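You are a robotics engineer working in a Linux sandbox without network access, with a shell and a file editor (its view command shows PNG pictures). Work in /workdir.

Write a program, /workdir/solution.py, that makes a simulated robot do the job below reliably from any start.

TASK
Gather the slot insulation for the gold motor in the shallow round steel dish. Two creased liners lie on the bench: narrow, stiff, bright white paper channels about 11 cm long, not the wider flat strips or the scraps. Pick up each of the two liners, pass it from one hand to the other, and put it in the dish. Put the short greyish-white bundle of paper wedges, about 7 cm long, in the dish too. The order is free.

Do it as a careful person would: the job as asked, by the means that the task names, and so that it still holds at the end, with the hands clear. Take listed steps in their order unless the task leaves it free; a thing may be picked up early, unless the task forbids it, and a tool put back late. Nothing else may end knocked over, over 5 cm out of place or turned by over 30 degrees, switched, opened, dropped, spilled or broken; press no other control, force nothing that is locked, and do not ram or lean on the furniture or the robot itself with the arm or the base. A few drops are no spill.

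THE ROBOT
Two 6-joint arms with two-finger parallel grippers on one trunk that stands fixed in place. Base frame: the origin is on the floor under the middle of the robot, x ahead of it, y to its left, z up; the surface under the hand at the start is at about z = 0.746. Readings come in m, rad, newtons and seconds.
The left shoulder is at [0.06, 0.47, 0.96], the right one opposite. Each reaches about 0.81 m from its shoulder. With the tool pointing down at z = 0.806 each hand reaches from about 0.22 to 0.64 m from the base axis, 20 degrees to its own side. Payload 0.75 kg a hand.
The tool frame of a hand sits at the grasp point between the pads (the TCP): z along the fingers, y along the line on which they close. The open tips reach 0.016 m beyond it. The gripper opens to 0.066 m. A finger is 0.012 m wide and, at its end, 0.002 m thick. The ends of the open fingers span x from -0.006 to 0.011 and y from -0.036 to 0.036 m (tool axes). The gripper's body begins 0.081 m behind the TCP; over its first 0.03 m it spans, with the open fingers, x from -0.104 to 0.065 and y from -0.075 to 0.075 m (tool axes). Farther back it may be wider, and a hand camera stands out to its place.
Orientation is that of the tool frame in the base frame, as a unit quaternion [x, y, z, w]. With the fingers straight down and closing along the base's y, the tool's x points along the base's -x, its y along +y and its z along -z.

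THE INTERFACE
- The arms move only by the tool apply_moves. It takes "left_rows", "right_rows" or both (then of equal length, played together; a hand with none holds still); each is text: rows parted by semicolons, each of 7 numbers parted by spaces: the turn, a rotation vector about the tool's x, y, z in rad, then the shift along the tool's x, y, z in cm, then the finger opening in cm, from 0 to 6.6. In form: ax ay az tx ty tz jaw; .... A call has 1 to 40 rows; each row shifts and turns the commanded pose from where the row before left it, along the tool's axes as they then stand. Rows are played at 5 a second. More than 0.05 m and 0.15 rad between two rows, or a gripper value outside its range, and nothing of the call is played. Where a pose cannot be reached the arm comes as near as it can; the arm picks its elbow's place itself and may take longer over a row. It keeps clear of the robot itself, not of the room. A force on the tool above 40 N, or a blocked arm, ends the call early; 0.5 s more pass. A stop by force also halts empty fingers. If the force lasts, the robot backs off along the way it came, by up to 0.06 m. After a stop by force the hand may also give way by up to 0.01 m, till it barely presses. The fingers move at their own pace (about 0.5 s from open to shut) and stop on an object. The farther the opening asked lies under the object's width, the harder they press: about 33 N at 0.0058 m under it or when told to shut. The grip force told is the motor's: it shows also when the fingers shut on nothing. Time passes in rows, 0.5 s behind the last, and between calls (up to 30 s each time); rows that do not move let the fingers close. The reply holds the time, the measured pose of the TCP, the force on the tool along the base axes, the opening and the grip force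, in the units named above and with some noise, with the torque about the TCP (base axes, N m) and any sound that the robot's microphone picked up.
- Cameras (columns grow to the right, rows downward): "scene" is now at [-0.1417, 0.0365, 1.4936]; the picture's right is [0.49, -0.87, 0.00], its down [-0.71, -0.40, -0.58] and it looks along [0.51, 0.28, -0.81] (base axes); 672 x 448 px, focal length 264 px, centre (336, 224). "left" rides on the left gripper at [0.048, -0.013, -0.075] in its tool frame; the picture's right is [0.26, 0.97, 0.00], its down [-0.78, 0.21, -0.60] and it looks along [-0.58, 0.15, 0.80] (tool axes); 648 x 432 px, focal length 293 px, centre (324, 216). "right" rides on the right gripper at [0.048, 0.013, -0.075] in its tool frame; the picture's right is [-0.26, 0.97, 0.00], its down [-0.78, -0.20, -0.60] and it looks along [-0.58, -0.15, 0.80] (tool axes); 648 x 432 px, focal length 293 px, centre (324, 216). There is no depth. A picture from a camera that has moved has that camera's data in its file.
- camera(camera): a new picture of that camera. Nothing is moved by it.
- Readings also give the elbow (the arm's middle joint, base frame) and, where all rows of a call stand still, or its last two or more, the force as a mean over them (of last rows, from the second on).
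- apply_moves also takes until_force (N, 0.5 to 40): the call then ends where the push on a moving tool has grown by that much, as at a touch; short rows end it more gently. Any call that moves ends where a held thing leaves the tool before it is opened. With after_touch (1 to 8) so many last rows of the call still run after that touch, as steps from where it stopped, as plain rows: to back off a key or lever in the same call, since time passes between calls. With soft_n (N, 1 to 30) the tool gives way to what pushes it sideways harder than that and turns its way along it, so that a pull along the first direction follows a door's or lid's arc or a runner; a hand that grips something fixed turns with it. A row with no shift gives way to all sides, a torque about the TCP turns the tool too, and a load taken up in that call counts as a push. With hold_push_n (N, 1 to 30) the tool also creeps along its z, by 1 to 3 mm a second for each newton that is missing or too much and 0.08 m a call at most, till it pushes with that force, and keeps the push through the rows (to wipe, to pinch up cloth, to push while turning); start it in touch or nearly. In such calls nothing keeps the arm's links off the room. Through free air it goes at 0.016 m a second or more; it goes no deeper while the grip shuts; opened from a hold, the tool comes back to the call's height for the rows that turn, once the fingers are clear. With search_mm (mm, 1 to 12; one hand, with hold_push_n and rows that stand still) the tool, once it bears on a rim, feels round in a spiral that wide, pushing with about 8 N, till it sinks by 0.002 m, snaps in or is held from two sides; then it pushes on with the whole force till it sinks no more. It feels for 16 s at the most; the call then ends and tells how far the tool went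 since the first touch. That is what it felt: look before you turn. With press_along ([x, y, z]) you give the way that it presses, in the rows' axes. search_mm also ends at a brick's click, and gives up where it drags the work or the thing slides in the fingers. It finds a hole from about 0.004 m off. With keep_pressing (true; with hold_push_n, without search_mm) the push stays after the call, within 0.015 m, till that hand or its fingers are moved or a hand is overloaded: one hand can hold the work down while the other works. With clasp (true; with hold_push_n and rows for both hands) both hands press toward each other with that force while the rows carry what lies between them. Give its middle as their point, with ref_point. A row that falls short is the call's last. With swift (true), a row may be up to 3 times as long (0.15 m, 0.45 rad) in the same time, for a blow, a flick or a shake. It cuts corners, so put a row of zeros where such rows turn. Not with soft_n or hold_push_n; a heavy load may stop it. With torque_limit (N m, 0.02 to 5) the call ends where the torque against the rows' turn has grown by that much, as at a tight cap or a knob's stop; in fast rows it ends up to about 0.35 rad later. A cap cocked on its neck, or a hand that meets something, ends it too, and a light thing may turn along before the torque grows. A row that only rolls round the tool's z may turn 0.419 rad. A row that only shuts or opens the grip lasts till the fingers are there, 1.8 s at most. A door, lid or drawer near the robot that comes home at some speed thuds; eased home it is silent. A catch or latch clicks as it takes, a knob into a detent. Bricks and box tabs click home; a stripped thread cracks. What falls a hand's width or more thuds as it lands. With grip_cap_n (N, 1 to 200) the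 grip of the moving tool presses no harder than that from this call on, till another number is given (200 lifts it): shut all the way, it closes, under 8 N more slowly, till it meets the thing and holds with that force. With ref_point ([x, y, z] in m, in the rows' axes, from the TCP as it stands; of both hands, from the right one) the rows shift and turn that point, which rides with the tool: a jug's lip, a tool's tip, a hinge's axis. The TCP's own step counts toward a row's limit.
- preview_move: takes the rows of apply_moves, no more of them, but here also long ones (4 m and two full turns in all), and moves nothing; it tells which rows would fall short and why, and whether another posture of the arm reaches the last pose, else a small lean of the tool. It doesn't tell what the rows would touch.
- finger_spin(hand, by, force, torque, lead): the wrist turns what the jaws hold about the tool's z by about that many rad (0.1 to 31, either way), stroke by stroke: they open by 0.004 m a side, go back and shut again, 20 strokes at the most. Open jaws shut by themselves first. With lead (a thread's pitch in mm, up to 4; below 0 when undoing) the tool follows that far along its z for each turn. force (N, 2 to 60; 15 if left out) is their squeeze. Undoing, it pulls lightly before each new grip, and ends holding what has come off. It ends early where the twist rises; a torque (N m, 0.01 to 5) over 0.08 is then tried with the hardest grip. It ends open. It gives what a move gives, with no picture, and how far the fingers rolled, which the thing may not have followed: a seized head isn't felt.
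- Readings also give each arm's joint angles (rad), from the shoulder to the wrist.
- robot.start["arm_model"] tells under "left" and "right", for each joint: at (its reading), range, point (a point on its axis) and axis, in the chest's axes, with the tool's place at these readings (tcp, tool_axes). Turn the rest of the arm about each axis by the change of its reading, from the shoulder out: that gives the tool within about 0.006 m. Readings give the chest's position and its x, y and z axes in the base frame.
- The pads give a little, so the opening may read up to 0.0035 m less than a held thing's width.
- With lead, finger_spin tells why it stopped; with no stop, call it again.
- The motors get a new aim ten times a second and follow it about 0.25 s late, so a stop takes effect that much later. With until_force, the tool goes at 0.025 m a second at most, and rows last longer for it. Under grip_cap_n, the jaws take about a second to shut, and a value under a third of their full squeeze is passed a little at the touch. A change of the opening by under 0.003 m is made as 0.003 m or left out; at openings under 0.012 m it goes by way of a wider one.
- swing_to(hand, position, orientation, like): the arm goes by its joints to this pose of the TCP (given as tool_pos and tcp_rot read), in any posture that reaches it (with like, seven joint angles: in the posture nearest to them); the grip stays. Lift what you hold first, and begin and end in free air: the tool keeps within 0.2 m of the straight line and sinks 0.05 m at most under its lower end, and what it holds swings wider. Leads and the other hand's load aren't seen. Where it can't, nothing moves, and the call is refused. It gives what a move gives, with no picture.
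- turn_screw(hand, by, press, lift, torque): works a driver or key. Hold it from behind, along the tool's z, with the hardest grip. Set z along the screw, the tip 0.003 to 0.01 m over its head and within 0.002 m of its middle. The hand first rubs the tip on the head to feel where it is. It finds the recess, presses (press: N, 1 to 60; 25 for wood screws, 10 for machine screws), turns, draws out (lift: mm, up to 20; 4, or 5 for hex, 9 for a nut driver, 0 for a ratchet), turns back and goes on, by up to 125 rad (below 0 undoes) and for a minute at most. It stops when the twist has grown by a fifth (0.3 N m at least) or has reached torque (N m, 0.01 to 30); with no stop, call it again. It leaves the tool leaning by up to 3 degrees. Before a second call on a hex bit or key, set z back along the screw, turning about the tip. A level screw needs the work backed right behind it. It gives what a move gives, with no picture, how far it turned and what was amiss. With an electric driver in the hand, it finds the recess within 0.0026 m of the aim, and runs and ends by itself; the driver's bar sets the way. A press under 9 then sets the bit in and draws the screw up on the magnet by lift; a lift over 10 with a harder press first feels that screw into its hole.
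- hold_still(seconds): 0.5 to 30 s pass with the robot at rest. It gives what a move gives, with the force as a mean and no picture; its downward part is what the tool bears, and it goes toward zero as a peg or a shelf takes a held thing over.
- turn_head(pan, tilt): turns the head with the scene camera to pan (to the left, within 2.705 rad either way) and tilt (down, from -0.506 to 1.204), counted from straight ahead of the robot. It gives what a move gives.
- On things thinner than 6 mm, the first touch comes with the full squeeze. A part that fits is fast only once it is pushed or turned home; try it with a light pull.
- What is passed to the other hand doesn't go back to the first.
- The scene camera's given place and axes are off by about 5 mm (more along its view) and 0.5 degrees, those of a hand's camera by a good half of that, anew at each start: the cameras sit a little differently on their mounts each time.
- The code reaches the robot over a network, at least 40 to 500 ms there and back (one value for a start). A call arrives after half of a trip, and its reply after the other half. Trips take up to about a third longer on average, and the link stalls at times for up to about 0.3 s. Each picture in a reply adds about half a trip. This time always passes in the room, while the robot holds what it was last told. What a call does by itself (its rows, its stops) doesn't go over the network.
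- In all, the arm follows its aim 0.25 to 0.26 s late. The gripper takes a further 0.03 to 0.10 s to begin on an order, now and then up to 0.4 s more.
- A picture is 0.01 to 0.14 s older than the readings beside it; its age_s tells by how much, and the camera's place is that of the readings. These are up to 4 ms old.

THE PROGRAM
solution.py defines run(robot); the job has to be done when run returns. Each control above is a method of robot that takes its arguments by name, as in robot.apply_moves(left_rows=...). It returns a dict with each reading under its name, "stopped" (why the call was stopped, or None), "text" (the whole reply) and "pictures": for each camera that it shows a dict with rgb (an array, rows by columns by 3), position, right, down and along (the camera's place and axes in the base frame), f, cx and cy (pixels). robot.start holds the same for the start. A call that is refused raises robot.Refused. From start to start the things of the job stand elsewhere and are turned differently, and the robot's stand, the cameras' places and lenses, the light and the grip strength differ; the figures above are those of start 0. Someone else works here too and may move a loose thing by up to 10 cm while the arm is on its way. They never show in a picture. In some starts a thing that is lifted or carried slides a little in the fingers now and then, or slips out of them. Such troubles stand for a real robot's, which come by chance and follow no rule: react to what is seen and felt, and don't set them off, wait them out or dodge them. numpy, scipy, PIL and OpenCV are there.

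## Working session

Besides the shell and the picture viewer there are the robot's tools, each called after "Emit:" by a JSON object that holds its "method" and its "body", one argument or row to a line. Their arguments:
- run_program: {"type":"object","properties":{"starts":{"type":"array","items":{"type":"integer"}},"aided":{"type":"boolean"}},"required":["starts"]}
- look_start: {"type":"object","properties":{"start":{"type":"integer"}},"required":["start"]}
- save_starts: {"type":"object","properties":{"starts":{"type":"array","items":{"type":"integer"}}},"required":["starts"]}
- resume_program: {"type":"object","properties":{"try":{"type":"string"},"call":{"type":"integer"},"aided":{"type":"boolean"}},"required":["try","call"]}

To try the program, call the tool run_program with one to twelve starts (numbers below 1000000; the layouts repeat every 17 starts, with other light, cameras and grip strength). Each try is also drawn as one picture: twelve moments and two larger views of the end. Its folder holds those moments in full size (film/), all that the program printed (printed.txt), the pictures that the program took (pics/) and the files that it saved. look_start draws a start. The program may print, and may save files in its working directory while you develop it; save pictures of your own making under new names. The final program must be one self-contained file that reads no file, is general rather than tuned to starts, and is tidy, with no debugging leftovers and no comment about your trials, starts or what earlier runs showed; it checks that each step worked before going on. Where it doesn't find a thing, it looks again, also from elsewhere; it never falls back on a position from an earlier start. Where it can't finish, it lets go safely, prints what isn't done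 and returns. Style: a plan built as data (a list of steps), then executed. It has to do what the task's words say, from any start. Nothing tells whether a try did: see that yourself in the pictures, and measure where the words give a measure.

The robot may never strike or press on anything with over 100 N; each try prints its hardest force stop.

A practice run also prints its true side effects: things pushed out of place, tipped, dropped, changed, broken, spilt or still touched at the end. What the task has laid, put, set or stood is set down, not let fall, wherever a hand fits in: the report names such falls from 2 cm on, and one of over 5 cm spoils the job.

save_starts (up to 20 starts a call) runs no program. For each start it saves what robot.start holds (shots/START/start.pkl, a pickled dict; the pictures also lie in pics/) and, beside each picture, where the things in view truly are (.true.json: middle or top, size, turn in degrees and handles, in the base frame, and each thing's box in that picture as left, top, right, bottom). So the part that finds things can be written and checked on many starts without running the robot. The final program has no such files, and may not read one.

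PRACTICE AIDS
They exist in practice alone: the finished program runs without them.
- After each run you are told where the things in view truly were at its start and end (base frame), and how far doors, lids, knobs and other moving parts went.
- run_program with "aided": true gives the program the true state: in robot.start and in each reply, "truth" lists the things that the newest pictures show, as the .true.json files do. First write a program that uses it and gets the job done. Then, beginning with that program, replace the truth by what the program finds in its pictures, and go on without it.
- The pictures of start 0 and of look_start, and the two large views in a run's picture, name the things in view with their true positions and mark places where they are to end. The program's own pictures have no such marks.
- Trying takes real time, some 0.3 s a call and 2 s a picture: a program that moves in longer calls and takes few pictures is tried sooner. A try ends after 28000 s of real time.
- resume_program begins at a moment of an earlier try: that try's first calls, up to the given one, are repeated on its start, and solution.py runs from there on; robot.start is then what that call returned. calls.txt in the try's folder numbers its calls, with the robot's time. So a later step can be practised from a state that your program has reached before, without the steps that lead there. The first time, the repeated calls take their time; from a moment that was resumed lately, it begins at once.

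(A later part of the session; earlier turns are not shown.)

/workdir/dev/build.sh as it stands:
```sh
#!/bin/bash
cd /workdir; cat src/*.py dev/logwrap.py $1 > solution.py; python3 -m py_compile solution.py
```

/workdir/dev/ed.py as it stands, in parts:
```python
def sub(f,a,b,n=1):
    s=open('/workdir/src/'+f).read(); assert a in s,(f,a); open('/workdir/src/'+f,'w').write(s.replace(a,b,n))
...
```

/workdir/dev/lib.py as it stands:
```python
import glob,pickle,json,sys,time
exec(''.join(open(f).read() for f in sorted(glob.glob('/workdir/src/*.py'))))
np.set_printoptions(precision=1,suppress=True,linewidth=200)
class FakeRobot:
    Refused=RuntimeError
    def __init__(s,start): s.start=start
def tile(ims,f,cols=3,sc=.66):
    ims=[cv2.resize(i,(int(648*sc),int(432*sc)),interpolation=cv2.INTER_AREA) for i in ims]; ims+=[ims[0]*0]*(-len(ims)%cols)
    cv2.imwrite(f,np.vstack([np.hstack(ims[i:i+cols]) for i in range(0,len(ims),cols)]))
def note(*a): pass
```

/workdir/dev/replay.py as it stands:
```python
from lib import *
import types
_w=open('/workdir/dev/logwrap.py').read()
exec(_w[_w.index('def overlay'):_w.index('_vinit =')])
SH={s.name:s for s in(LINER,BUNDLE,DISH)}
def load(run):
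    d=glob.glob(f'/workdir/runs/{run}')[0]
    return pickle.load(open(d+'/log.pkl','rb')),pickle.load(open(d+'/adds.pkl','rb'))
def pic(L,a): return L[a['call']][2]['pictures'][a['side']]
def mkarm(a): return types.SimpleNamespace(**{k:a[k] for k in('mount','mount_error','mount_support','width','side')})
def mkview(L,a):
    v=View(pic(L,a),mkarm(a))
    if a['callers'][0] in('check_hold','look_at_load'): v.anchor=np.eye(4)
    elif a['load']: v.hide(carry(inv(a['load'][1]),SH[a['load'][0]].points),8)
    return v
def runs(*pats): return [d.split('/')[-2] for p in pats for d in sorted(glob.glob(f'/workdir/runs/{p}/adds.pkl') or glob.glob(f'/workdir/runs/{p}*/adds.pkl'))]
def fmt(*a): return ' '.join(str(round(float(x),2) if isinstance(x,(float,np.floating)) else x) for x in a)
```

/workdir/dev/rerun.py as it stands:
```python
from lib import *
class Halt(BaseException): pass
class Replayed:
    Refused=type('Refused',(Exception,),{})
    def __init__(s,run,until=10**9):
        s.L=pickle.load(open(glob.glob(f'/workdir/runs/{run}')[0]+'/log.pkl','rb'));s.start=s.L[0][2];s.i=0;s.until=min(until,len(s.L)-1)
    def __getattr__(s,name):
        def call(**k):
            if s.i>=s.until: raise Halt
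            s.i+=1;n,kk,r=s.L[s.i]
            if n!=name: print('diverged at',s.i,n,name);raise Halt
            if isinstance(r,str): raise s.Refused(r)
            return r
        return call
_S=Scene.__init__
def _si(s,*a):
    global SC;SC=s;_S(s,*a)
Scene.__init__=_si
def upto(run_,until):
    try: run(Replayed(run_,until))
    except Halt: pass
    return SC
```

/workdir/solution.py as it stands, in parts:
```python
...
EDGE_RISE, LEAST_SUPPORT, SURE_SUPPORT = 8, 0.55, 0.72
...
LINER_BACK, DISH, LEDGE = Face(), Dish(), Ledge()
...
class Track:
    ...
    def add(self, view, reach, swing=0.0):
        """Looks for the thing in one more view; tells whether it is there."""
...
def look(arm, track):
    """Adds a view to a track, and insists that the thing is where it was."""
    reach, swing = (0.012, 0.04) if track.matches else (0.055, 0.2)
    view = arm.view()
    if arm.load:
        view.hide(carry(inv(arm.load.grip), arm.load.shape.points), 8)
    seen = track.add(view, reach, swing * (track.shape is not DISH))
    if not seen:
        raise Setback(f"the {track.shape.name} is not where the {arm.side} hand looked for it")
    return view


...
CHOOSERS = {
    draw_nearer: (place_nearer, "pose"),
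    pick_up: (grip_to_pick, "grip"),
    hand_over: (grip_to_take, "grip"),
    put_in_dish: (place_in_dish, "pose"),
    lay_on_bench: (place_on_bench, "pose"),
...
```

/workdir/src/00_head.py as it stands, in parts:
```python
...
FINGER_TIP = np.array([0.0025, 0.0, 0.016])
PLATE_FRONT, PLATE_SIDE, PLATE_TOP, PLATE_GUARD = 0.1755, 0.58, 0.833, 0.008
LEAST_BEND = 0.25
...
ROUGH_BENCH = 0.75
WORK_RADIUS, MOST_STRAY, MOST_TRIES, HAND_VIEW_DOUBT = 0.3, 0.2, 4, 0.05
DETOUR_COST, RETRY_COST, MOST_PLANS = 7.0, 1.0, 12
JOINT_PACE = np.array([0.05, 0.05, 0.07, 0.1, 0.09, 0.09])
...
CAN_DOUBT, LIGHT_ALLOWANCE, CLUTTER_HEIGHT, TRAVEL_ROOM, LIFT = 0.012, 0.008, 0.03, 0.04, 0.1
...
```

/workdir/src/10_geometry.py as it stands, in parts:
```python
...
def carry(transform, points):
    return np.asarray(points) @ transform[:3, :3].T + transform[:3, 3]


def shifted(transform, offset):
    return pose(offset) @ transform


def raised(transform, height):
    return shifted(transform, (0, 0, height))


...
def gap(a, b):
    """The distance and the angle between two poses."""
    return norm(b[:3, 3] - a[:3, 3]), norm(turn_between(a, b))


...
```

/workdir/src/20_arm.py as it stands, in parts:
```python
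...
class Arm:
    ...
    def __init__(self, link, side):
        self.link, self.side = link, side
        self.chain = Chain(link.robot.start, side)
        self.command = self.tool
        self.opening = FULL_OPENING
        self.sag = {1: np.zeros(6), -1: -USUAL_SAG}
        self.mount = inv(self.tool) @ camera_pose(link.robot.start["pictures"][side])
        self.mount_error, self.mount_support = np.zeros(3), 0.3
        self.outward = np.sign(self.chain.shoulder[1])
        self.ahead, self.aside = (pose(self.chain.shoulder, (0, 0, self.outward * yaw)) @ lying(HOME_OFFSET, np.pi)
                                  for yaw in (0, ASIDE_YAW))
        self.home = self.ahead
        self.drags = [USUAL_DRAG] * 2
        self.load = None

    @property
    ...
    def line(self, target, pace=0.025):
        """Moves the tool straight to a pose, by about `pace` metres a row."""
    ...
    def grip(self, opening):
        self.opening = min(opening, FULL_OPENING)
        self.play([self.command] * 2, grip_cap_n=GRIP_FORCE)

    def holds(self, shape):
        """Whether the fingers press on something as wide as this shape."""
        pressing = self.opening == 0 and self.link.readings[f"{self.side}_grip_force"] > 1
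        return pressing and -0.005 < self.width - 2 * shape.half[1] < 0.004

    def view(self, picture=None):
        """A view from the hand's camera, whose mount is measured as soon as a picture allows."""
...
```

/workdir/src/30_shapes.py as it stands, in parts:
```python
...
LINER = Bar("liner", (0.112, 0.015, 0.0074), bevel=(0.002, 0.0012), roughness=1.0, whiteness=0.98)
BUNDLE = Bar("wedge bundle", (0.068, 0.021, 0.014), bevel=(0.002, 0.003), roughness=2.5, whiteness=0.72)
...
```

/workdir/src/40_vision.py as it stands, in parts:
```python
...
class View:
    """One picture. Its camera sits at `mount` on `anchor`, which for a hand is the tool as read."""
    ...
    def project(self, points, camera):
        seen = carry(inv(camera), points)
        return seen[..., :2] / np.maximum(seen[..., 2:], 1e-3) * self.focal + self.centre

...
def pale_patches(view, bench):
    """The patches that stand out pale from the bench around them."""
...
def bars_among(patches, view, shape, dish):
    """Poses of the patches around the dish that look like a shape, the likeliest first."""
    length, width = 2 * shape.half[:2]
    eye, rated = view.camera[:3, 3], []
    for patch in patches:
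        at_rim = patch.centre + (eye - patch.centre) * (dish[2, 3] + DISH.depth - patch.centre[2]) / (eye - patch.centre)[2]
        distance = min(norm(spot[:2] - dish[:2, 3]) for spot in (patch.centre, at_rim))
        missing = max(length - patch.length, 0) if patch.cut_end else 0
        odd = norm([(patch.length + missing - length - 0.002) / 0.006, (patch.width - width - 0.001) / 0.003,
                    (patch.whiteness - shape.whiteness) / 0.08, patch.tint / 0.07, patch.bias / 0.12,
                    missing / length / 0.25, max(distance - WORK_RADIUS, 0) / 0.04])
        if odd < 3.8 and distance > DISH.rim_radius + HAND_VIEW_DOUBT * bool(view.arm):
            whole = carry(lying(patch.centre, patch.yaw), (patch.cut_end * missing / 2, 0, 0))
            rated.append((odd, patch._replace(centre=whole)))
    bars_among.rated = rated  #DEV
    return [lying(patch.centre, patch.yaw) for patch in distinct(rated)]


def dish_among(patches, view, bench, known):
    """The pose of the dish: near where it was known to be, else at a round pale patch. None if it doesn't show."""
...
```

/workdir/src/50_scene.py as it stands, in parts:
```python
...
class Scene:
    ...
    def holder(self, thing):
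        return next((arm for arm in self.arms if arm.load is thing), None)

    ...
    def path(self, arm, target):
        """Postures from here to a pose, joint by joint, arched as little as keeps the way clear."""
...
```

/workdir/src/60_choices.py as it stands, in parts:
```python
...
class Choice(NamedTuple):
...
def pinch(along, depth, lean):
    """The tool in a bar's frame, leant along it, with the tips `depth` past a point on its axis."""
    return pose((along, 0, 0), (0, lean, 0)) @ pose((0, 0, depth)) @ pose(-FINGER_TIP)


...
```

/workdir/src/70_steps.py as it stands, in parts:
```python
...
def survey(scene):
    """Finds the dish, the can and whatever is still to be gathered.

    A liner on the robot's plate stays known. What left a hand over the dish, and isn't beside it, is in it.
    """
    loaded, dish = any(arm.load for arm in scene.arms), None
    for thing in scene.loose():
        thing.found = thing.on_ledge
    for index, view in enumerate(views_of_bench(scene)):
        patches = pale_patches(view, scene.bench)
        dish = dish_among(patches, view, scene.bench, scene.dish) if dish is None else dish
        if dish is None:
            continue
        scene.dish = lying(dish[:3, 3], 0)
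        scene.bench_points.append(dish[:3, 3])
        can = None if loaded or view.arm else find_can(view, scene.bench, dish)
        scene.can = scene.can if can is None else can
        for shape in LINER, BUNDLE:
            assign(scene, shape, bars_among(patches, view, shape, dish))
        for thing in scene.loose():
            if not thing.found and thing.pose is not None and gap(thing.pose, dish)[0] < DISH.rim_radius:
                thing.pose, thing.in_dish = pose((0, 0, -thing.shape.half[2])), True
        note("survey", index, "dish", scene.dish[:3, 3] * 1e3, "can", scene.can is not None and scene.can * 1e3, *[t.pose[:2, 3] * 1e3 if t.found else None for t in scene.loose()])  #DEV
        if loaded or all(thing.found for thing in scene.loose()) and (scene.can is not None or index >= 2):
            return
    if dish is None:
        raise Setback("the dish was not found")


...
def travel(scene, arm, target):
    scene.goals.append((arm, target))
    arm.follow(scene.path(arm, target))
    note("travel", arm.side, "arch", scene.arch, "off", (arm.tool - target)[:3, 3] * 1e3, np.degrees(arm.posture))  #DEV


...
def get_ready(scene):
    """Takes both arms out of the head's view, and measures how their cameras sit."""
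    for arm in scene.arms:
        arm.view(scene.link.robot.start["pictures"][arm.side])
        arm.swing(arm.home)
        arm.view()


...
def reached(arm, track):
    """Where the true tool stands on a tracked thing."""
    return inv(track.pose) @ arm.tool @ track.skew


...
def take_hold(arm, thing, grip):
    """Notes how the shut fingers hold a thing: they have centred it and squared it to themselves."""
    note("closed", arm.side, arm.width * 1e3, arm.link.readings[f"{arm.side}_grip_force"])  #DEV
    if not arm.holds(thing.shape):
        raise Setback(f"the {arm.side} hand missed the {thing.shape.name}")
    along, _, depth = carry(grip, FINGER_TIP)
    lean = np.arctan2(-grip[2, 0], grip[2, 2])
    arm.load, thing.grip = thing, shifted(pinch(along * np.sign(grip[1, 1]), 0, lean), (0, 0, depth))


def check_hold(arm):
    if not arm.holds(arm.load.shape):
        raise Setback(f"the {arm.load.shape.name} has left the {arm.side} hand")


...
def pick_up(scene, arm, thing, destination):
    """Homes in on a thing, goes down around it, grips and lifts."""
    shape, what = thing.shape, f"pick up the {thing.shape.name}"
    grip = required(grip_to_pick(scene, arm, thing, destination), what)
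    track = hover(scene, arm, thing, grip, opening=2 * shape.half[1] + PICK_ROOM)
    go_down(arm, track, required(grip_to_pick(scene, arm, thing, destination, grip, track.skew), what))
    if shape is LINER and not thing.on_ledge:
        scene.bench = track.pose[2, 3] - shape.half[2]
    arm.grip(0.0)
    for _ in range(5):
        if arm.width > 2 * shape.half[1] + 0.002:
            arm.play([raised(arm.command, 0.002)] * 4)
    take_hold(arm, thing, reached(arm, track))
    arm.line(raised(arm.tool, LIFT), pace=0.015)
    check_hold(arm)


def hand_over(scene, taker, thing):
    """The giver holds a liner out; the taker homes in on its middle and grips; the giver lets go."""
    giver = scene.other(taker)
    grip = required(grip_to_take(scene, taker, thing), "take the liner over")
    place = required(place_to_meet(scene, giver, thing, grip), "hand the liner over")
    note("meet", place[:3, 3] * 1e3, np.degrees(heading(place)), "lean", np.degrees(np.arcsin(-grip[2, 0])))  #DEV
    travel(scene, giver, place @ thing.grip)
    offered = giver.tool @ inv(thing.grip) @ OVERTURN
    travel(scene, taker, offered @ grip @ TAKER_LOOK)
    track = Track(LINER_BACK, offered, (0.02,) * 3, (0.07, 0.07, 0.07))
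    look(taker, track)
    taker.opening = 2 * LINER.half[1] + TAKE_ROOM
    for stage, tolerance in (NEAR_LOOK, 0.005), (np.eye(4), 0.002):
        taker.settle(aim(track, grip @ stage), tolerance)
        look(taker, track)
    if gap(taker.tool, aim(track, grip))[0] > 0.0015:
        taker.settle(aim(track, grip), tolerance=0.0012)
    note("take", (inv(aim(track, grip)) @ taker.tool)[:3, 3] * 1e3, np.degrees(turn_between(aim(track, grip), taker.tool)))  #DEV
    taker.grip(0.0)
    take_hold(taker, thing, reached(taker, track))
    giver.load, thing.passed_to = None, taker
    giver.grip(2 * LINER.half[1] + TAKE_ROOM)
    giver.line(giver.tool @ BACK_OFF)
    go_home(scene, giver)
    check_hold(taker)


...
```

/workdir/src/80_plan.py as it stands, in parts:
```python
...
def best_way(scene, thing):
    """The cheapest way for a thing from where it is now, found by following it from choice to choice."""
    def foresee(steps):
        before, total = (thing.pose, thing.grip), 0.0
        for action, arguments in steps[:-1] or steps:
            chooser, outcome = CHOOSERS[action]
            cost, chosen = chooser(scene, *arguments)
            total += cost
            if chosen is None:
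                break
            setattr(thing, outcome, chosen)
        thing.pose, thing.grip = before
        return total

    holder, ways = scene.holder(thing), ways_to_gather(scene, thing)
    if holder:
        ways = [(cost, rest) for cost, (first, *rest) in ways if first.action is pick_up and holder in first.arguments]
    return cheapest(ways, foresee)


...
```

```bash
cd /workdir && grep -n -E "confirm|SETBACK|survey|plan|pick_up" runs/035_start4001/notes.txt | cut -c1-200 | tail -30; cat runs/035_start4001/printed.txt; ls runs/035_start4001/pics | tail -30
```

```text
6:  6 plan 0 2.91
7:  6 plan 1 6.16
8:  6 plan 2 7.52
9:  6 6s pick_up right 0
37: 55 125s pick_up left 1
65:103 226s pick_up right 2
82:137 286s confirm
83:139 SETBACK a wedge bundle lies beside the dish
85:144 294s survey
86:146 survey 0 dish [542.5  78.2 770.7] can [ 662.5 -297.8  756.5] None
88:150 survey 1 dish [542.5  78.2 770.7] can [ 662.5 -297.8  756.5] None
90:154 survey 2 dish [542.5  78.2 770.7] can [ 662.5 -297.8  756.5] None
93:158 survey 3 dish [542.5  78.2 770.7] can [ 662.5 -297.8  756.5] None
96:162 survey 4 dish [542.5  78.2 770.7] can [ 662.5 -297.8  756.5] None
99:166 survey 5 dish [542.5  78.2 770.7] can [ 662.5 -297.8  756.5] None
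102:170 survey 6 dish [542.5  78.2 770.7] can [ 662.5 -297.8  756.5] None
105:174 survey 7 dish [542.5  78.2 770.7] can [ 662.5 -297.8  756.5] None
108:178 survey 8 dish [542.5  78.2 770.7] can [ 662.5 -297.8  756.5] None
109:178 424s confirm
110:180 426s survey
111:182 survey 0 dish [542.8  78.2 770.5] can [ 654.8 -297.8  756.5] None
112:184 survey 1 dish [542.8  78.2 770.5] can [ 654.8 -297.8  756.5] None
113:186 survey 2 dish [542.8  78.2 770.5] can [ 662.8 -297.8  756.5] None
116:190 survey 3 dish [542.8  78.2 770.5] can [ 662.8 -297.8  756.5] None
119:194 survey 4 dish [542.8  78.2 770.5] can [ 662.8 -297.8  756.5] None
122:198 survey 5 dish [542.8  78.2 770.5] can [ 662.8 -297.8  756.5] None
125:202 survey 6 dish [542.8  78.2 770.5] can [ 662.8 -297.8  756.5] None
128:206 survey 7 dish [542.8  78.2 770.5] can [ 662.8 -297.8  756.5] None
131:210 survey 8 dish [542.8  78.2 770.5] can [ 662.8 -297.8  756.5] None
132:210 544s confirm
Setback in confirm: a wedge bundle lies beside the dish
Not done: a wedge bundle is not in the dish.
196_right.json
196_right.png
201_left.json
201_left.png
206_left.json
206_left.png
210_left.json
210_left.png
215_scene.json
215_scene.png
217_scene.json
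217_scene.png
219_scene.json
219_scene.png
221_scene.json
221_scene.png
223_left.json
223_left.png
228_left.json
228_left.png
232_left.json
232_left.png
237_right.json
237_right.png
242_right.json
242_right.png
246_right.json
246_right.png
251_scene.json
251_scene.png
```

```bash
cd /workdir/dev && cat t_confirm.py; cat > t_c2.py <<'E'
from rerun import *
S=upto('035_start4001',140)
L=pickle.load(open('/workdir/runs/035_start4001/log.pkl','rb'))
for c in (6,139,146):
  v=View(L[c][2]['pictures']['scene'])
  P=pale_patches(v,S.bench)
  im=v.rgb[...,::-1].astype(np.uint8).copy()
  im=cv2.resize(im,None,fx=4,fy=4,interpolation=cv2.INTER_CUBIC)
  for p in bars_among(P,v,BUNDLE,S.dish):
    print(c,p[:3,3]*1e3,gap(p,S.dish)[0]); u=v.project(p[:3,3],v.camera); cv2.circle(im,tuple(((u+.5)*4).astype(int)),60,(0,0,255),1)
  for o,p in bars_among.rated: print(round(o,2),p.centre*1e3,[round(float(x),3) for x in p[1:]])
  u=(v.project(S.dish[:3,3],v.camera)*4).astype(int)
  cv2.imwrite(f'/workdir/pics/c{c}.png',im[u[1]-300:u[1]+300,u[0]-330:u[0]+330])
cv2.imwrite('/workdir/pics/v.png',np.hstack([cv2.imread(f'/workdir/pics/c{c}.png') for c in (6,139,146)]))
E
python t_c2.py
```

```text
from replay import *
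# every head picture of aided runs: candidates that match no true thing, and true things without a candidate
for r in runs(*sys.argv[1:]):
    L,A=load(r);done=0
    for i,(n,k,R) in enumerate(L):
        if n=='camera' and k['camera']=='scene' and 'truth' in R and done<5:
            done+=1;v=View(R['pictures']['scene']);P=pale_patches(v,.75);T=R['truth']
            d=[t for t in T if 'dish' in t['name']]
            if not d: continue
            sc=types.SimpleNamespace(dish=dish_among(P,v,.75,None))
            if sc.dish is None: print(r,i,'no dish');continue
            Q=Scene.beside_dish(sc,v,P)
            for sh,nm in((LINER,'creased'),(BUNDLE,'bundle')):
                c=[np.array(t['centre']) for t in T if nm in t['name'] and 'goal' not in t['name']];c=[x for x in c if norm(x[:2]-d[0]['centre'][:2])>.07 and x[2]<.8]
                B=[b[:3,3] for b in bars_among(Q,sh)]
                for b in B:
                    if min([norm((b-x)[:2]) for x in c],default=9)>.04: print(r,i,'FALSE',nm,b[:2]*1e3,round(norm(b-sc.dish[:3,3])*1e3))
                for x in c:
                    if min([norm((b-x)[:2]) for b in B],default=9)>.04: print(r,i,'miss',nm,x[:2]*1e3)
Setback in confirm: a wedge bundle lies beside the dish
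6 [ 535.7 -178.5  762.5] 0.2705307950175163
6 [648.4  99.3 762.5] 0.12168777187292254
2.4 [ 532.5 -178.3  762.5] [3.048, 0.077, 0.023, 0.743, 0.03, 0.0, 0.239]
1.74 [ 532.9 -178.6  762.5] [3.043, 0.076, 0.022, 0.755, 0.031, 0.0, 0.159]
1.19 [ 533.3 -178.6  762.5] [3.048, 0.074, 0.021, 0.762, 0.03, 0.0, 0.084]
0.88 [ 535.7 -178.5  762.5] [3.039, 0.069, 0.021, 0.77, 0.029, 0.0, 0.014]
3.08 [648.4  99.3 762.5] [1.763, 0.072, 0.014, 0.74, 0.021, 0.0, 0.155]
3.06 [ 541.7 -179.3  762.5] [3.047, 0.053, 0.02, 0.783, 0.023, 0.0, 0.045]
3.32 [648.5 100.  762.5] [1.765, 0.07, 0.012, 0.767, 0.022, 0.0, 0.073]
3.73 [ 542.5 -179.6  762.5] [3.043, 0.05, 0.02, 0.789, 0.021, 0.0, 0.116]
139 [648.2  98.  762.5] 0.12145778285619502
2.79 [648.2  98.  762.5] [1.754, 0.072, 0.015, 0.723, 0.023, 0.0, 0.147]
3.14 [648.3  98.9 762.5] [1.754, 0.071, 0.013, 0.756, 0.023, 0.0, 0.067]
146 [648.2  98.4 762.5] 0.12148159528243033
2.85 [648.2  98.4 762.5] [1.759, 0.071, 0.014, 0.722, 0.024, 0.0, 0.149]
3.15 [648.4  99.  762.5] [1.757, 0.071, 0.013, 0.755, 0.024, 0.0, 0.069]
```

View /workdir/pics/v.png

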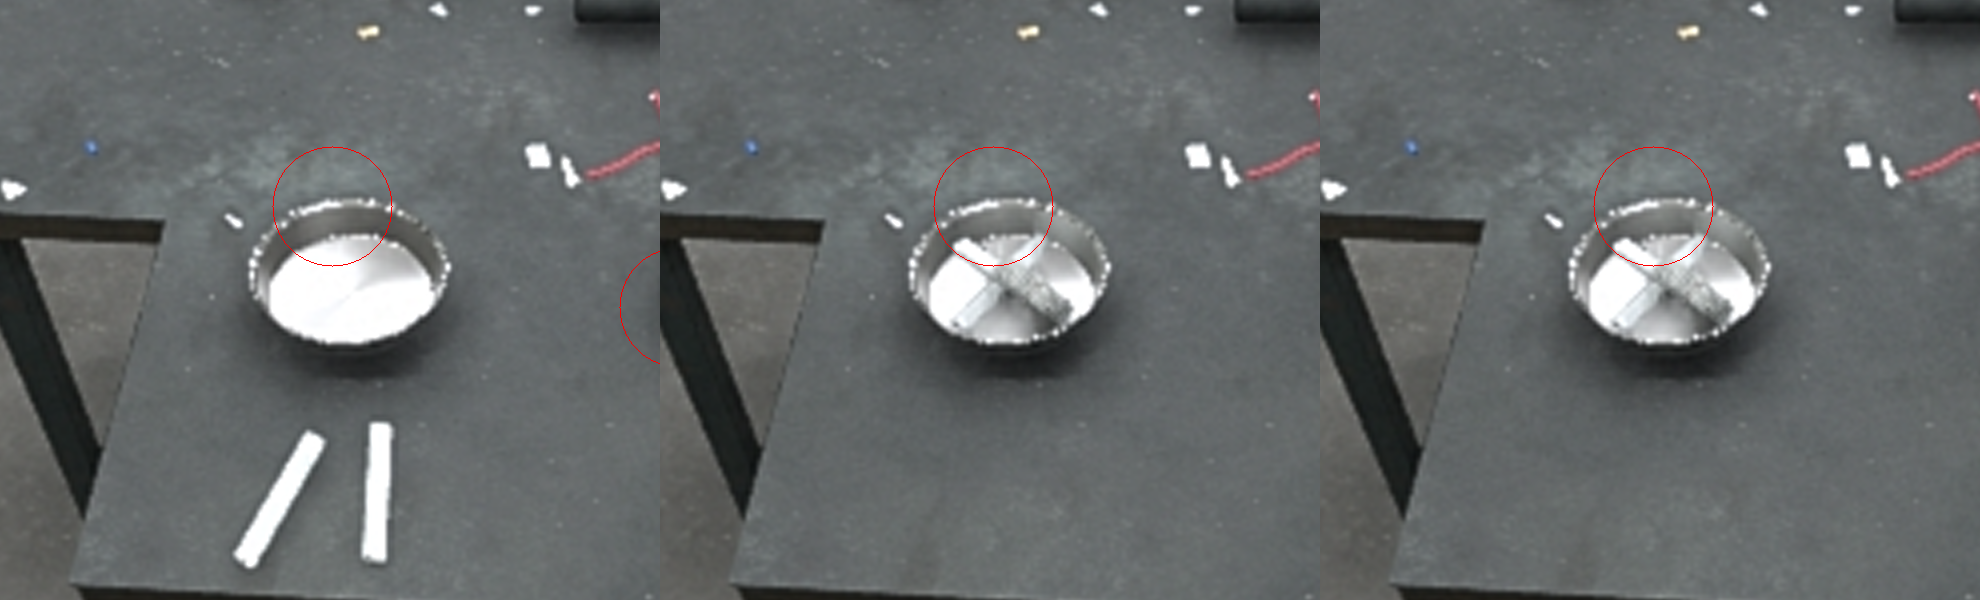

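```bash
cd /workdir && tail -22 runs/035_start4009/notes.txt | cut -c1-200; ls runs/035_start4009/pics | grep right.png | tr '\n' ' '; cd dev; python - <<'E'
from replay import *
L,A=load('035_start4009')
ims=[]
for i,(n,k,r) in enumerate(L):
    if n=='camera' and k['camera']=='right' and i>82:
        print(i); ims.append(np.asarray(r['pictures']['right']['rgb'],np.uint8)[...,::-1])
cv2.imwrite('/workdir/pics/v.png',np.hstack(ims[:3]))
print([ (i,r['right_grip_width']) for i,(n,k,r) in enumerate(L) if i>225 and 'right_grip_width' in r])
E
```

```text
255 meet [ 340.  -100.   961.1] -45.0 lean -32.0
257 travel right arch 0.4 off [ 0.1 -0.6 -0.7] [ 32.6 -62.8 127.7 -38.1 -69.7 -74.7]
259 travel left arch 0.0 off [ 0.9  0.7 -0.2] [ -40.6  -37.9   76.2   82.4  -79.8 -141. ]
260 #37 liner ok 0.57 d [42.  -9.6 -1. ] r [-0.4 -4.  -4.8] skew [1.  3.2 2.3] sz [ 0.  -5.5] play [ 0.1 -0.   0. ]
265 #38 liner NO 0.4 d [52.9 -3.6 -0.7] r [ -1.6 -10.4  -3.3] skew [-2.9 -2.6  4.4] sz [ 0.1 -7.9] play [1.  0.2 0.5]
265 SETBACK the liner is not where the left hand looked for it
265 749s withdraw
269 travel left arch 0.0 off [-0.5  1.3 -1.1] [ 47.6 -95.7  93.   -2.   92.4   1.7]
271 765s survey
273 survey 0 dish [481.7 -15.2 754.8] can [ 539.1 -271.1  750. ] [ 417.4 -172.9]
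273 plan 1 2.85
273 plan 2 2.23
273 766s hand_over left 1
273 meet [ 260.    -0.  1001.1] 30.0 lean -32.0
275 travel right arch 0.32 off [-0.4 -0.   1.3] [ 41.6 -31.   53.5  85.5 100.5 157. ]
277 travel left arch 0.32 off [1.3 0.1 1. ] [-95.3 -63.6 113.9 -59.9 -67.4 -56.8]
278 #39 liner ok 0.58 d [ 23.8  27.3 -18.5] r [ 0.6 -3.  -3. ] skew [0.6 2.4 1.9] sz [ 0.  -6.3] play [ 0.1 -0.   0. ]
280 #40 liner NO 0.53 d [ 28.1  30.  -23.2] r [ 0.4 -5.5 -4. ] skew [-1.8  1.3  1.2] sz [ 0.  -8.3] play [ 0.3 -0.2  0.1]
280 SETBACK the liner is not where the left hand looked for it
280 811s withdraw
286 travel left arch 0.32 off [ 1.  -0.3  1.5] [ 45.8 -95.6  92.3  -0.2  93.1   0.1]
291 travel right arch 0.08 off [0.6 0.8 1.3] [-45.8 -95.7  92.6   0.2  92.9   0.3]
000_right.png 004_right.png 041_right.png 043_right.png 046_right.png 060_right.png 061_right.png 063_right.png 066_right.png 080_right.png 088_right.png 090_right.png 094_right.png 101_right.png 147_right.png 120
[(226, 0.0141), (227, 0.0141), (229, 0.0141), (230, 0.0141), (231, 0.0141), (232, 0.0141), (233, 0.0141), (234, 0.0141), (235, 0.0141), (236, 0.0141), (237, 0.0141), (239, 0.0141), (240, 0.0141), (241, 0.0141), (242, 0.0141), (244, 0.0141), (246, 0.0141), (247, 0.0141), (248, 0.0141), (249, 0.0141), (250, 0.0141), (251, 0.0141), (252, 0.0141), (253, 0.0141), (254, 0.0141), (256, 0.0137), (257, 0.0137), (258, 0.0137), (259, 0.0137), (261, 0.0128), (262, 0.0126), (263, 0.0126), (264, 0.0126), (266, 0.0126), (267, 0.0), (268, 0.0), (269, 0.0), (270, 0.0), (271, 0.0), (272, 0.0), (274, 0.0), (275, 0.0), (276, 0.0), (277, 0.0), (279, 0.0), (281, 0.0), (282, 0.0), (283, 0.0), (284, 0.0), (285, 0.0), (286, 0.0), (287, 0.0), (288, 0.008), (289, 0.008), (290, 0.008), (291, 0.0659), (292, 0.0659)]
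```

View /workdir/pics/v.png

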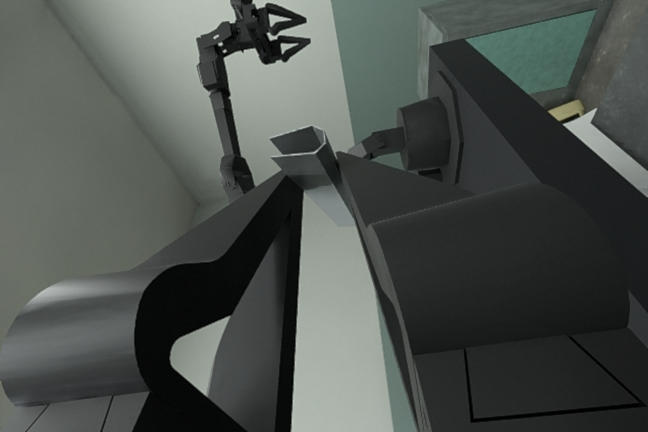

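```bash
cd /workdir/dev && python - <<'E'
from replay import *
from collections import defaultdict
D=defaultdict(list)
for run in runs('01[89]*','0[23]*'):
    L,A=load(run)
    for k,a in enumerate(A):
        first=k==0 or A[k-1]['track']!=a['track'] and not any(b['track']==a['track'] for b in A[:k])
        c=a['callers']; kind=c[0] if c[0]=='look_at_load' else ('hand' if 'hand_over' in c else 'x')
        D[kind,a['shape'],first].append((a['support'],norm(a['state'][:3])*1e3,np.abs(a['state'][:11]/a['doubt']).max(),run,k+1))
for key,v in D.items():
    w=[x for x in v if '4009' not in x[3]]
    s=np.array([x[:3] for x in w])
    print(key,len(w),'support',np.percentile(s[:,0],[0,2,10,50]).round(2).tolist(),'d',np.percentile(s[:,1],[50,90,98,100]).round().tolist(),'z',np.percentile(s[:,2],[50,90,98,100]).round(1).tolist())
    print('    ',[(round(float(x[0]),2),x[3][:3]+x[3][9:],x[4]) for x in sorted(w)[:5]])
print([(round(float(x[0]),2),round(x[1]),round(float(x[2]),1)) for x in D['hand','liner',True] if '4009' in x[3]])
E
```

```text
('x', 'liner', True) 168 support [0.0, 0.67, 0.88, 0.95] d [12.0, 22.0, 51.0, 62.0] z [0.6, 1.1, 2.2, 2.9]
     [(0.0, '0193', 10), (0.0, '0195', 12), (0.16, '0193', 9), (0.67, '0194', 35), (0.68, '0194', 40)]
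('x', 'liner', False) 498 support [0.34, 0.81, 0.9, 0.96] d [12.0, 20.0, 22.0, 43.0] z [0.8, 1.2, 1.6, 2.6]
     [(0.34, '0194', 39), (0.45, '0194', 34), (0.54, '0194', 41), (0.55, '0194', 36), (0.63, '0194', 33)]
('hand', 'liner', True) 97 support [0.75, 0.78, 0.88, 0.96] d [28.0, 37.0, 39.0, 40.0] z [1.3, 1.7, 1.8, 1.8]
     [(0.75, '028215', 5), (0.78, '028215', 16), (0.78, '0354006', 16), (0.79, '0193', 30), (0.8, '0354006', 5)]
('hand', 'liner', False) 194 support [0.69, 0.73, 0.8, 0.92] d [26.0, 36.0, 38.0, 39.0] z [1.4, 1.8, 2.3, 2.7]
     [(0.69, '0191', 11), (0.69, '0343005', 6), (0.69, '020500001', 17), (0.72, '020500001', 18), (0.73, '02810009', 15)]
('x', 'dish', True) 151 support [0.0, 0.69, 0.86, 0.96] d [14.0, 26.0, 50.0, 57.0] z [0.8, 1.3, 2.1, 2.7]
     [(0.0, '0195', 20), (0.43, '0190', 8), (0.49, '0194', 27), (0.69, '028204', 19), (0.72, '027223', 16)]
('look_at_load', 'liner', True) 118 support [0.66, 0.75, 0.8, 0.93] d [2.0, 4.0, 6.0, 6.0] z [1.1, 1.5, 1.8, 2.1]
     [(0.66, '028213', 20), (0.73, '028215', 9), (0.74, '03410009', 17), (0.77, '0354007', 20), (0.78, '028204', 20)]
('x', 'dish', False) 296 support [0.69, 0.82, 0.87, 0.92] d [14.0, 24.0, 45.0, 59.0] z [1.0, 1.5, 2.2, 2.9]
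     [(0.69, '027223', 18), (0.77, '0354002', 26), (0.81, '027223', 19), (0.81, '0354007', 22), (0.81, '0193', 21)]
('x', 'wedge bundle', True) 66 support [0.76, 0.81, 0.83, 0.88] d [16.0, 23.0, 36.0, 54.0] z [0.9, 1.2, 1.7, 2.1]
     [(0.76, '0194', 23), (0.81, '0191', 16), (0.82, '03410009', 20), (0.83, '0190', 17), (0.83, '01864', 23)]
('x', 'wedge bundle', False) 210 support [0.63, 0.67, 0.72, 0.79] d [14.0, 25.0, 48.0, 65.0] z [1.1, 1.7, 2.5, 2.9]
     [(0.63, '028215', 26), (0.64, '0303002', 25), (0.65, '0194', 26), (0.66, '020123456', 34), (0.67, '01826', 26)]
('x', "edge of the robot's plate", True) 23 support [0.73, 0.74, 0.77, 0.79] d [1.0, 3.0, 7.0, 7.0] z [0.6, 0.9, 0.9, 0.9]
     [(0.73, '03510009', 39), (0.75, '03410009', 51), (0.77, '02010009', 5), (0.77, '02910009', 5), (0.78, '03110009', 5)]
('x', "edge of the robot's plate", False) 46 support [0.75, 0.76, 0.77, 0.81] d [2.0, 4.0, 7.0, 8.0] z [0.7, 0.9, 1.0, 1.0]
     [(0.75, '03510009', 41), (0.76, '03510009', 7), (0.76, '03410009', 53), (0.77, '03310009', 7), (0.77, '01865', 26)]
[(0.97, 27, 1.1), (0.54, 25, 1.1), (0.7, 51, 2.5), (0.62, 47, 2.1), (0.68, 47, 2.1), (0.73, 54, 2.4), (0.6, 8, 0.4), (0.63, 31, 1.4), (0.56, 47, 2.0), (0.45, 29, 1.1), (0.71, 53, 1.9), (0.57, 43, 2.1), (0.58, 41, 1.4)]
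```

```bash
cd /workdir && grep -H -i -E "setback|not done" runs/0[1-3]*/printed.txt | grep -v -E "^runs/019|4009" | cut -c6-170 | awk -F'/printed.txt:' '{print $1": "$2}' | uniq -c | tail -60; cat dev/faults.py
```

```text
      1 015_start21: Setback in hand_over: the liner is not where the right hand looked for it
     12 015_start26: Setback in put_in_dish: the left hand does not reach that far
      1 017_start26: Setback in confirm: a wedge bundle lies beside the dish
      7 017_start26: Setback in pick_up: the wedge bundle is not where the left hand looked for it
      1 017_start26: Setback in pick_up: the wedge bundle is not where the right hand looked for it
      1 017_start26: Setback in pick_up: the wedge bundle is not where the left hand looked for it
      1 017_start26: Setback in pick_up: stopped in row 6 (right hand): the held thing left the tool; the commanded pose is now the measured one
      1 017_start26: Setback in put_in_dish: the wedge bundle did not get down into the dish
      1 017_start39: Setback in put_in_dish: the liner did not get down into the dish
      1 017_start39: Setback in put_in_dish: stopped in row 3 (right hand): the held thing left the tool; the commanded pose is now the measured one
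     10 017_start39: Setback in put_in_dish: there is no clear way for the right hand
      1 017_start39: Setback in lay_on_bench: there is no clear way for the right hand
      1 017_start45: Setback in hand_over: the liner is not where the right hand looked for it
      1 017_start49: Setback in put_in_dish: the left arm fell short
      1 020_start10009: Setback in put_in_dish: the right arm fell short
      1 020_start10009: Not done: a liner is not in the dish; a liner was not passed over.
      4 027_start10009: Setback in pick_up: the right hand does not reach that far
      1 027_start10009: Not done: a liner is not in the dish; a liner was not passed over.
      4 028_start10009: Setback in pick_up: the right hand does not reach that far
      1 028_start10009: Not done: a liner is not in the dish; a liner was not passed over.
      5 029_start10009: Setback in pick_up: the right hand missed the liner
      1 029_start10009: Not done: a liner is not in the dish; a liner was not passed over.
      4 030_start10009: Setback in pick_up: there is no safe pose to pick up the liner
      1 030_start10009: Not done: a liner is not in the dish; a liner was not passed over.
      2 031_start10009: Setback in pick_up: the right hand missed the liner
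      1 031_start10009: Setback in lay_on_ledge: stopped in row 16 (right hand): the held thing left the tool; the commanded pose is now the measured one
      1 031_start10009: Not done: a liner is not in the dish; a liner was not passed over.
      1 033_start10009: Not done: a liner is not in the dish; a liner was not passed over.
      1 035_start4001: Setback in confirm: a wedge bundle lies beside the dish
      1 035_start4001: Not done: a wedge bundle is not in the dish.
SEED = 1
_run2 = run; _F = {}
_follow = Arm.follow
def _ff(arm, postures):
    if arm.load and _sys._getframe(1).f_code.co_name == 'travel':
        _F['carry'] += 1
        if _F['carry'] in _F['drops']:
            k = int(_F['rng'].uniform(.1, 1) * len(postures)) + 1
            _follow(arm, postures[:k]); arm.grip(0.04); arm.grip(0.0)
            note('FAULT drop', arm.load.shape.name, arm.tool[:3, 3] * 1e3); raise Setback('injected drop')
    return _follow(arm, postures)
Arm.follow = _ff
_execute = execute
def execute(scene, plan):
    for step in plan:
        if step.action in (pick_up, put_in_dish):
            _F['go'] += 1
            if _F['go'] in _F['moves']:
                r = _F['rng']; a = r.uniform(0, 6.3); d = r.uniform(.04, .1) * np.array([np.cos(a), np.sin(a), 0])
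                if step.action is pick_up: t = step.arguments[1]; t.pose = shifted(t.pose, d) @ pose(turn=(0, 0, r.uniform(-.5, .5)))
                else: scene.dish = shifted(scene.dish, d)
                note('FAULT move', step.action.__name__, d * 1e3)
        if not _execute(scene, [step]): return False
    return True
def run(robot):
    r = np.random.default_rng([SEED, int(abs(sum(robot.start['left_tool_pos'])) * 1e4)])
    _F.update(rng=r, carry=0, go=0, drops=set(r.choice(np.arange(1, 8), 2, replace=False)), moves=set(r.choice(np.arange(1, 9), 2, replace=False)))
    _run2(robot)
```

```bash
cd /workdir && cat dev/ed.py && python - <<'E'
import sys; sys.path.insert(0,'dev')
from ed import *
sub('70_steps','''    take_hold(arm, thing, reached(arm, track))
    arm.line(raised(arm.tool, LIFT), pace=0.015)
''','''    take_hold(arm, thing, reached(arm, track))
    under_plate = PLATE_FRONT + PLATE_ROOM - carry(track.pose, shape.points)[:, 0].min()
    if under_plate > 0 and not thing.on_ledge:
        arm.line(shifted(arm.tool, (under_plate, 0, 0.005)), pace=0.008)
    arm.line(raised(arm.tool, LIFT), pace=0.015)
''')
sub('70_steps','"""Homes in on a thing, goes down around it, grips and lifts."""','"""Homes in on a thing, goes down around it, grips, draws it clear of the robot\'s plate and lifts."""')
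sub('00_head','PLATE_FRONT, PLATE_SIDE, PLATE_TOP, PLATE_GUARD = 0.1755, 0.58, 0.833, 0.008','PLATE_FRONT, PLATE_SIDE, PLATE_TOP, PLATE_GUARD, PLATE_ROOM = 0.1755, 0.58, 0.833, 0.008, 0.02')
sub('00_head','DETOUR_COST, RETRY_COST, MOST_PLANS = 7.0, 1.0, 12','DETOUR_COST, RETRY_COST, MOST_PLANS, MOST_SETBACKS_IN_HOLD = 7.0, 1.0, 16, 2')
sub('00_head','WORK_RADIUS, MOST_STRAY, MOST_TRIES, HAND_VIEW_DOUBT = 0.3, 0.2, 4, 0.05','WORK_RADIUS, MOST_STRAY, MOST_TRIES, HEAD_VIEW_DOUBT, HAND_VIEW_DOUBT = 0.3, 0.2, 4, 0.008, 0.05')
sub('40_vision','DISH.rim_radius + HAND_VIEW_DOUBT * bool(view.arm):','DISH.rim_radius + (HAND_VIEW_DOUBT if view.arm else HEAD_VIEW_DOUBT):')
sub('20_arm','        self.load = None\n','        self.load, self.setbacks_in_hold = None, 0\n')
sub('70_steps','''    arm.load, thing.grip = thing, shifted(pinch(along * np.sign(grip[1, 1]), 0, lean), (0, 0, depth))
''','''    thing.grip = shifted(pinch(along * np.sign(grip[1, 1]), 0, lean), (0, 0, depth))
    arm.load, arm.setbacks_in_hold = thing, 0
''')
sub('70_steps','''    for arm in scene.arms:
        if arm.load and not arm.holds(arm.load.shape):
''','''    for arm in scene.arms:
        arm.setbacks_in_hold += 1
        if arm.load and not arm.holds(arm.load.shape):
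''')
sub('70_steps','''    travel(scene, giver, place @ thing.grip)
''','''    travel(scene, giver, place @ thing.grip)
    check_hold(giver)
''')
sub('80_plan','''    if holder:
        ways =''','''    if holder and holder.setbacks_in_hold > MOST_SETBACKS_IN_HOLD:
        return Choice()
    if holder:
        ways =''')
sub('80_plan','''"""The cheapest way for a thing from where it is now, found by following it from choice to choice."""''','''"""The cheapest way for a thing from where it is now, found by following it from choice to choice.

    There is none for a hold that keeps leading to setbacks, so that the thing is laid down and taken anew.
    """''')
sub('70_steps','''    patches = pale_patches(view, scene.bench)
    for shape in LINER, BUNDLE:
        gathered = [thing for thing in scene.things if thing.shape is shape]
        for place in bars_among(patches, view, shape, scene.dish) if all(thing.in_dish for thing in gathered) else ():
            if gap(place, scene.dish)[0] < MOST_STRAY:
''','''    patches = pale_patches(view, scene.bench)
    dish = dish_among(patches, view, scene.bench, scene.dish)
    dish = scene.dish if dish is None else dish
    for shape in LINER, BUNDLE:
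        gathered = [thing for thing in scene.things if thing.shape is shape]
        for place in bars_among(patches, view, shape, dish) if all(thing.in_dish for thing in gathered) else ():
            if gap(place, dish)[0] < MOST_STRAY:
''')
E
grep -n "LEAST_SUPPORT\|SURE_SUPPORT" src/*.py
```

```text
def sub(f,a,b,n=1):
    s=open('/workdir/src/'+f).read(); assert a in s,(f,a); open('/workdir/src/'+f,'w').write(s.replace(a,b,n))
def func(f,name,new):
    import re
    s=open('/workdir/src/'+f).read(); m=re.search(rf'^(def|class) {name}\b.*?(?=^\S|\Z)',s,re.S|re.M); assert m,name
    open('/workdir/src/'+f,'w').write(s[:m.start()]+(new.strip('\n')+'\n\n\n' if new else '')+s[m.end():])
src/00_head.py:45:EDGE_RISE, LEAST_SUPPORT, SURE_SUPPORT = 8, 0.55, 0.72
src/40_vision.py:215:        if support < LEAST_SUPPORT or np.abs(state / doubt).max() > 4.5:
src/40_vision.py:329:    best, best_merit = None, SURE_SUPPORT
src/70_steps.py:145:        if track.add(view, 0.012) and track.support > SURE_SUPPORT:Traceback (most recent call last):
  File "<stdin>", line 3, in <module>
  File "/workdir/dev/ed.py", line 2, in sub
    s=open('/workdir/src/'+f).read(); assert a in s,(f,a); open('/workdir/src/'+f,'w').write(s.replace(a,b,n))
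      ~~~~^^^^^^^^^^^^^^^^^^^
FileNotFoundError: [Errno 2] No such file or directory: '/workdir/src/70_steps'
```

```bash
cd /workdir && sed -i "s|^def sub(f,a,b,n=1):|def sub(f,a,b,n=1):\n    f=f if f.endswith('.py') else f+'.py'|; s|^    import re|    import re; f=f if f.endswith('.py') else f+'.py'|" dev/ed.py && python - <<'E'
import sys; sys.path.insert(0,'dev')
from ed import *
sub('70_steps','''    take_hold(arm, thing, reached(arm, track))
    arm.line(raised(arm.tool, LIFT), pace=0.015)
''','''    take_hold(arm, thing, reached(arm, track))
    under_plate = PLATE_FRONT + PLATE_ROOM - carry(track.pose, shape.points)[:, 0].min()
    if under_plate > 0 and not thing.on_ledge:
        arm.line(shifted(arm.tool, (under_plate, 0, 0.005)), pace=0.008)
    arm.line(raised(arm.tool, LIFT), pace=0.015)
''')
sub('70_steps','"""Homes in on a thing, goes down around it, grips and lifts."""','"""Homes in on a thing, goes down around it, grips, draws it clear of the robot\'s plate and lifts."""')
sub('00_head','PLATE_FRONT, PLATE_SIDE, PLATE_TOP, PLATE_GUARD = 0.1755, 0.58, 0.833, 0.008','PLATE_FRONT, PLATE_SIDE, PLATE_TOP, PLATE_GUARD, PLATE_ROOM = 0.1755, 0.58, 0.833, 0.008, 0.02')
sub('00_head','DETOUR_COST, RETRY_COST, MOST_PLANS = 7.0, 1.0, 12','DETOUR_COST, RETRY_COST, MOST_PLANS, TRIES_IN_HOLD = 7.0, 1.0, 16, 3')
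sub('00_head','WORK_RADIUS, MOST_STRAY, MOST_TRIES, HAND_VIEW_DOUBT = 0.3, 0.2, 4, 0.05','WORK_RADIUS, MOST_STRAY, MOST_TRIES, HEAD_VIEW_DOUBT, HAND_VIEW_DOUBT = 0.3, 0.2, 4, 0.008, 0.05')
sub('40_vision','DISH.rim_radius + HAND_VIEW_DOUBT * bool(view.arm):','DISH.rim_radius + (HAND_VIEW_DOUBT if view.arm else HEAD_VIEW_DOUBT):')
sub('20_arm','        self.load = None\n','        self.load, self.setbacks_in_hold = None, 0\n')
sub('70_steps','''    arm.load, thing.grip = thing, shifted(pinch(along * np.sign(grip[1, 1]), 0, lean), (0, 0, depth))
''','''    thing.grip = shifted(pinch(along * np.sign(grip[1, 1]), 0, lean), (0, 0, depth))
    arm.load, arm.setbacks_in_hold = thing, 0
''')
sub('70_steps','''    for arm in scene.arms:
        if arm.load and not arm.holds(arm.load.shape):
''','''    for arm in scene.arms:
        arm.setbacks_in_hold += 1
        if arm.load and not arm.holds(arm.load.shape):
''')
sub('70_steps','''    travel(scene, giver, place @ thing.grip)
''','''    travel(scene, giver, place @ thing.grip)
    check_hold(giver)
''')
sub('80_plan','''    if holder:
        ways =''','''    if holder and holder.setbacks_in_hold == TRIES_IN_HOLD:
        return Choice()
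    if holder:
        ways =''')
sub('80_plan','''"""The cheapest way for a thing from where it is now, found by following it from choice to choice."""''','''"""The cheapest way for a thing from where it is now, found by following it from choice to choice.

    There is none for a hold that keeps leading to setbacks, so that the thing is laid down and taken anew.
    """''')
sub('70_steps','''    patches = pale_patches(view, scene.bench)
    for shape in LINER, BUNDLE:
        gathered = [thing for thing in scene.things if thing.shape is shape]
        for place in bars_among(patches, view, shape, scene.dish) if all(thing.in_dish for thing in gathered) else ():
            if gap(place, scene.dish)[0] < MOST_STRAY:
''','''    patches = pale_patches(view, scene.bench)
    dish = dish_among(patches, view, scene.bench, scene.dish)
    dish = scene.dish if dish is None else dish
    for shape in LINER, BUNDLE:
        gathered = [thing for thing in scene.things if thing.shape is shape]
        for place in bars_among(patches, view, shape, dish) if all(thing.in_dish for thing in gathered) else ():
            if gap(place, dish)[0] < MOST_STRAY:
''')
sub('70_steps','''    seen = track.add(view, reach, swing * (track.shape is not DISH))
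    if not seen:
''','''    seen = track.add(view, reach, swing * (track.shape is not DISH))
    if not seen or track.shape is LINER_BACK and track.support < MID_AIR_SUPPORT:
''')
sub('00_head','EDGE_RISE, LEAST_SUPPORT, SURE_SUPPORT = 8, 0.55, 0.72','EDGE_RISE, LEAST_SUPPORT, MID_AIR_SUPPORT, SURE_SUPPORT = 8, 0.55, 0.62, 0.72')
E
cat > dev/x_noslide.py <<'E'

_pick = pick_up; _once = []
def pick_up(scene, arm, thing, destination):
    global PLATE_ROOM
    PLATE_ROOM = -1
    _pick(scene, arm, thing, destination)
CHOOSERS[pick_up] = CHOOSERS[_pick]
E
dev/build.sh dev/x_noslide.py; tail -8 solution.py
```

```text
        _pickle.dump(_log, open('log.pkl', 'wb')); _pickle.dump(_adds, open('adds.pkl', 'wb')); open('notes.txt', 'w').write('\n'.join(_notes) + '\n')

_pick = pick_up; _once = []
def pick_up(scene, arm, thing, destination):
    global PLATE_ROOM
    PLATE_ROOM = -1
    _pick(scene, arm, thing, destination)
CHOOSERS[pick_up] = CHOOSERS[_pick]
```

Emit:
{"method": "run_program", "body": {
  "starts": [4009]
}}

```text
start 4009: the program ran to its end; ended at 522 s after 241 calls; force stops 0; side effects: none; picture: runs/036_start4009/film.png
truly, at the start (base frame, m): creased slot liner middle [0.301, 0.118, 0.745], turned 133.0 degrees; steel parts dish middle [0.491, -0.009, 0.762], turned 87.0 degrees; creased slot liner middle [0.205, -0.014, 0.745], turned -124.0 degrees; short wedge bundle middle [0.422, -0.164, 0.748], turned 88.0 degrees; paper scrap middle [0.586, -0.085, 0.742], turned 88.0 degrees; paper offcut middle [0.606, -0.058, 0.741], its own corners [[0.592, -0.051, 0.741], [0.594, -0.067, 0.741], [0.619, -0.064, 0.741], [0.618, -0.048, 0.741]], 100% lying open; open varnish can middle [0.563, -0.276, 0.826], turned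 108.0 degrees
truly, at the end (base frame, m): creased slot liner middle [0.502, -0.018, 0.758], turned -48.0 degrees; steel parts dish middle [0.491, -0.009, 0.762], turned 87.0 degrees; creased slot liner middle [0.49, 0.0, 0.758], turned -51.0 degrees; short wedge bundle middle [0.49, -0.001, 0.769], turned 156.0 degrees; flat liner blank middle [0.421, -0.665, 0.742], its own corners [[0.437, -0.608, 0.741], [0.403, -0.609, 0.741], [0.405, -0.721, 0.741], [0.439, -0.72, 0.741]], 100% lying open; flat liner blank middle [0.426, -0.53, 0.742], its own corners [[0.447, -0.475, 0.741], [0.413, -0.473, 0.741], [0.405, -0.584, 0.741], [0.439, -0.587, 0.741]], 100% lying open
Setback in hand_over: the liner is not where the left hand looked for it
Setback in hand_over: the liner is not where the left hand looked for it
Setback in hand_over: the liner is not where the left hand looked for it
Both liners and the wedge bundle are in the dish.
```

```bash
cd /workdir && dev/build.sh && cp -r src bak/src_037
```

```text
(no output)
```

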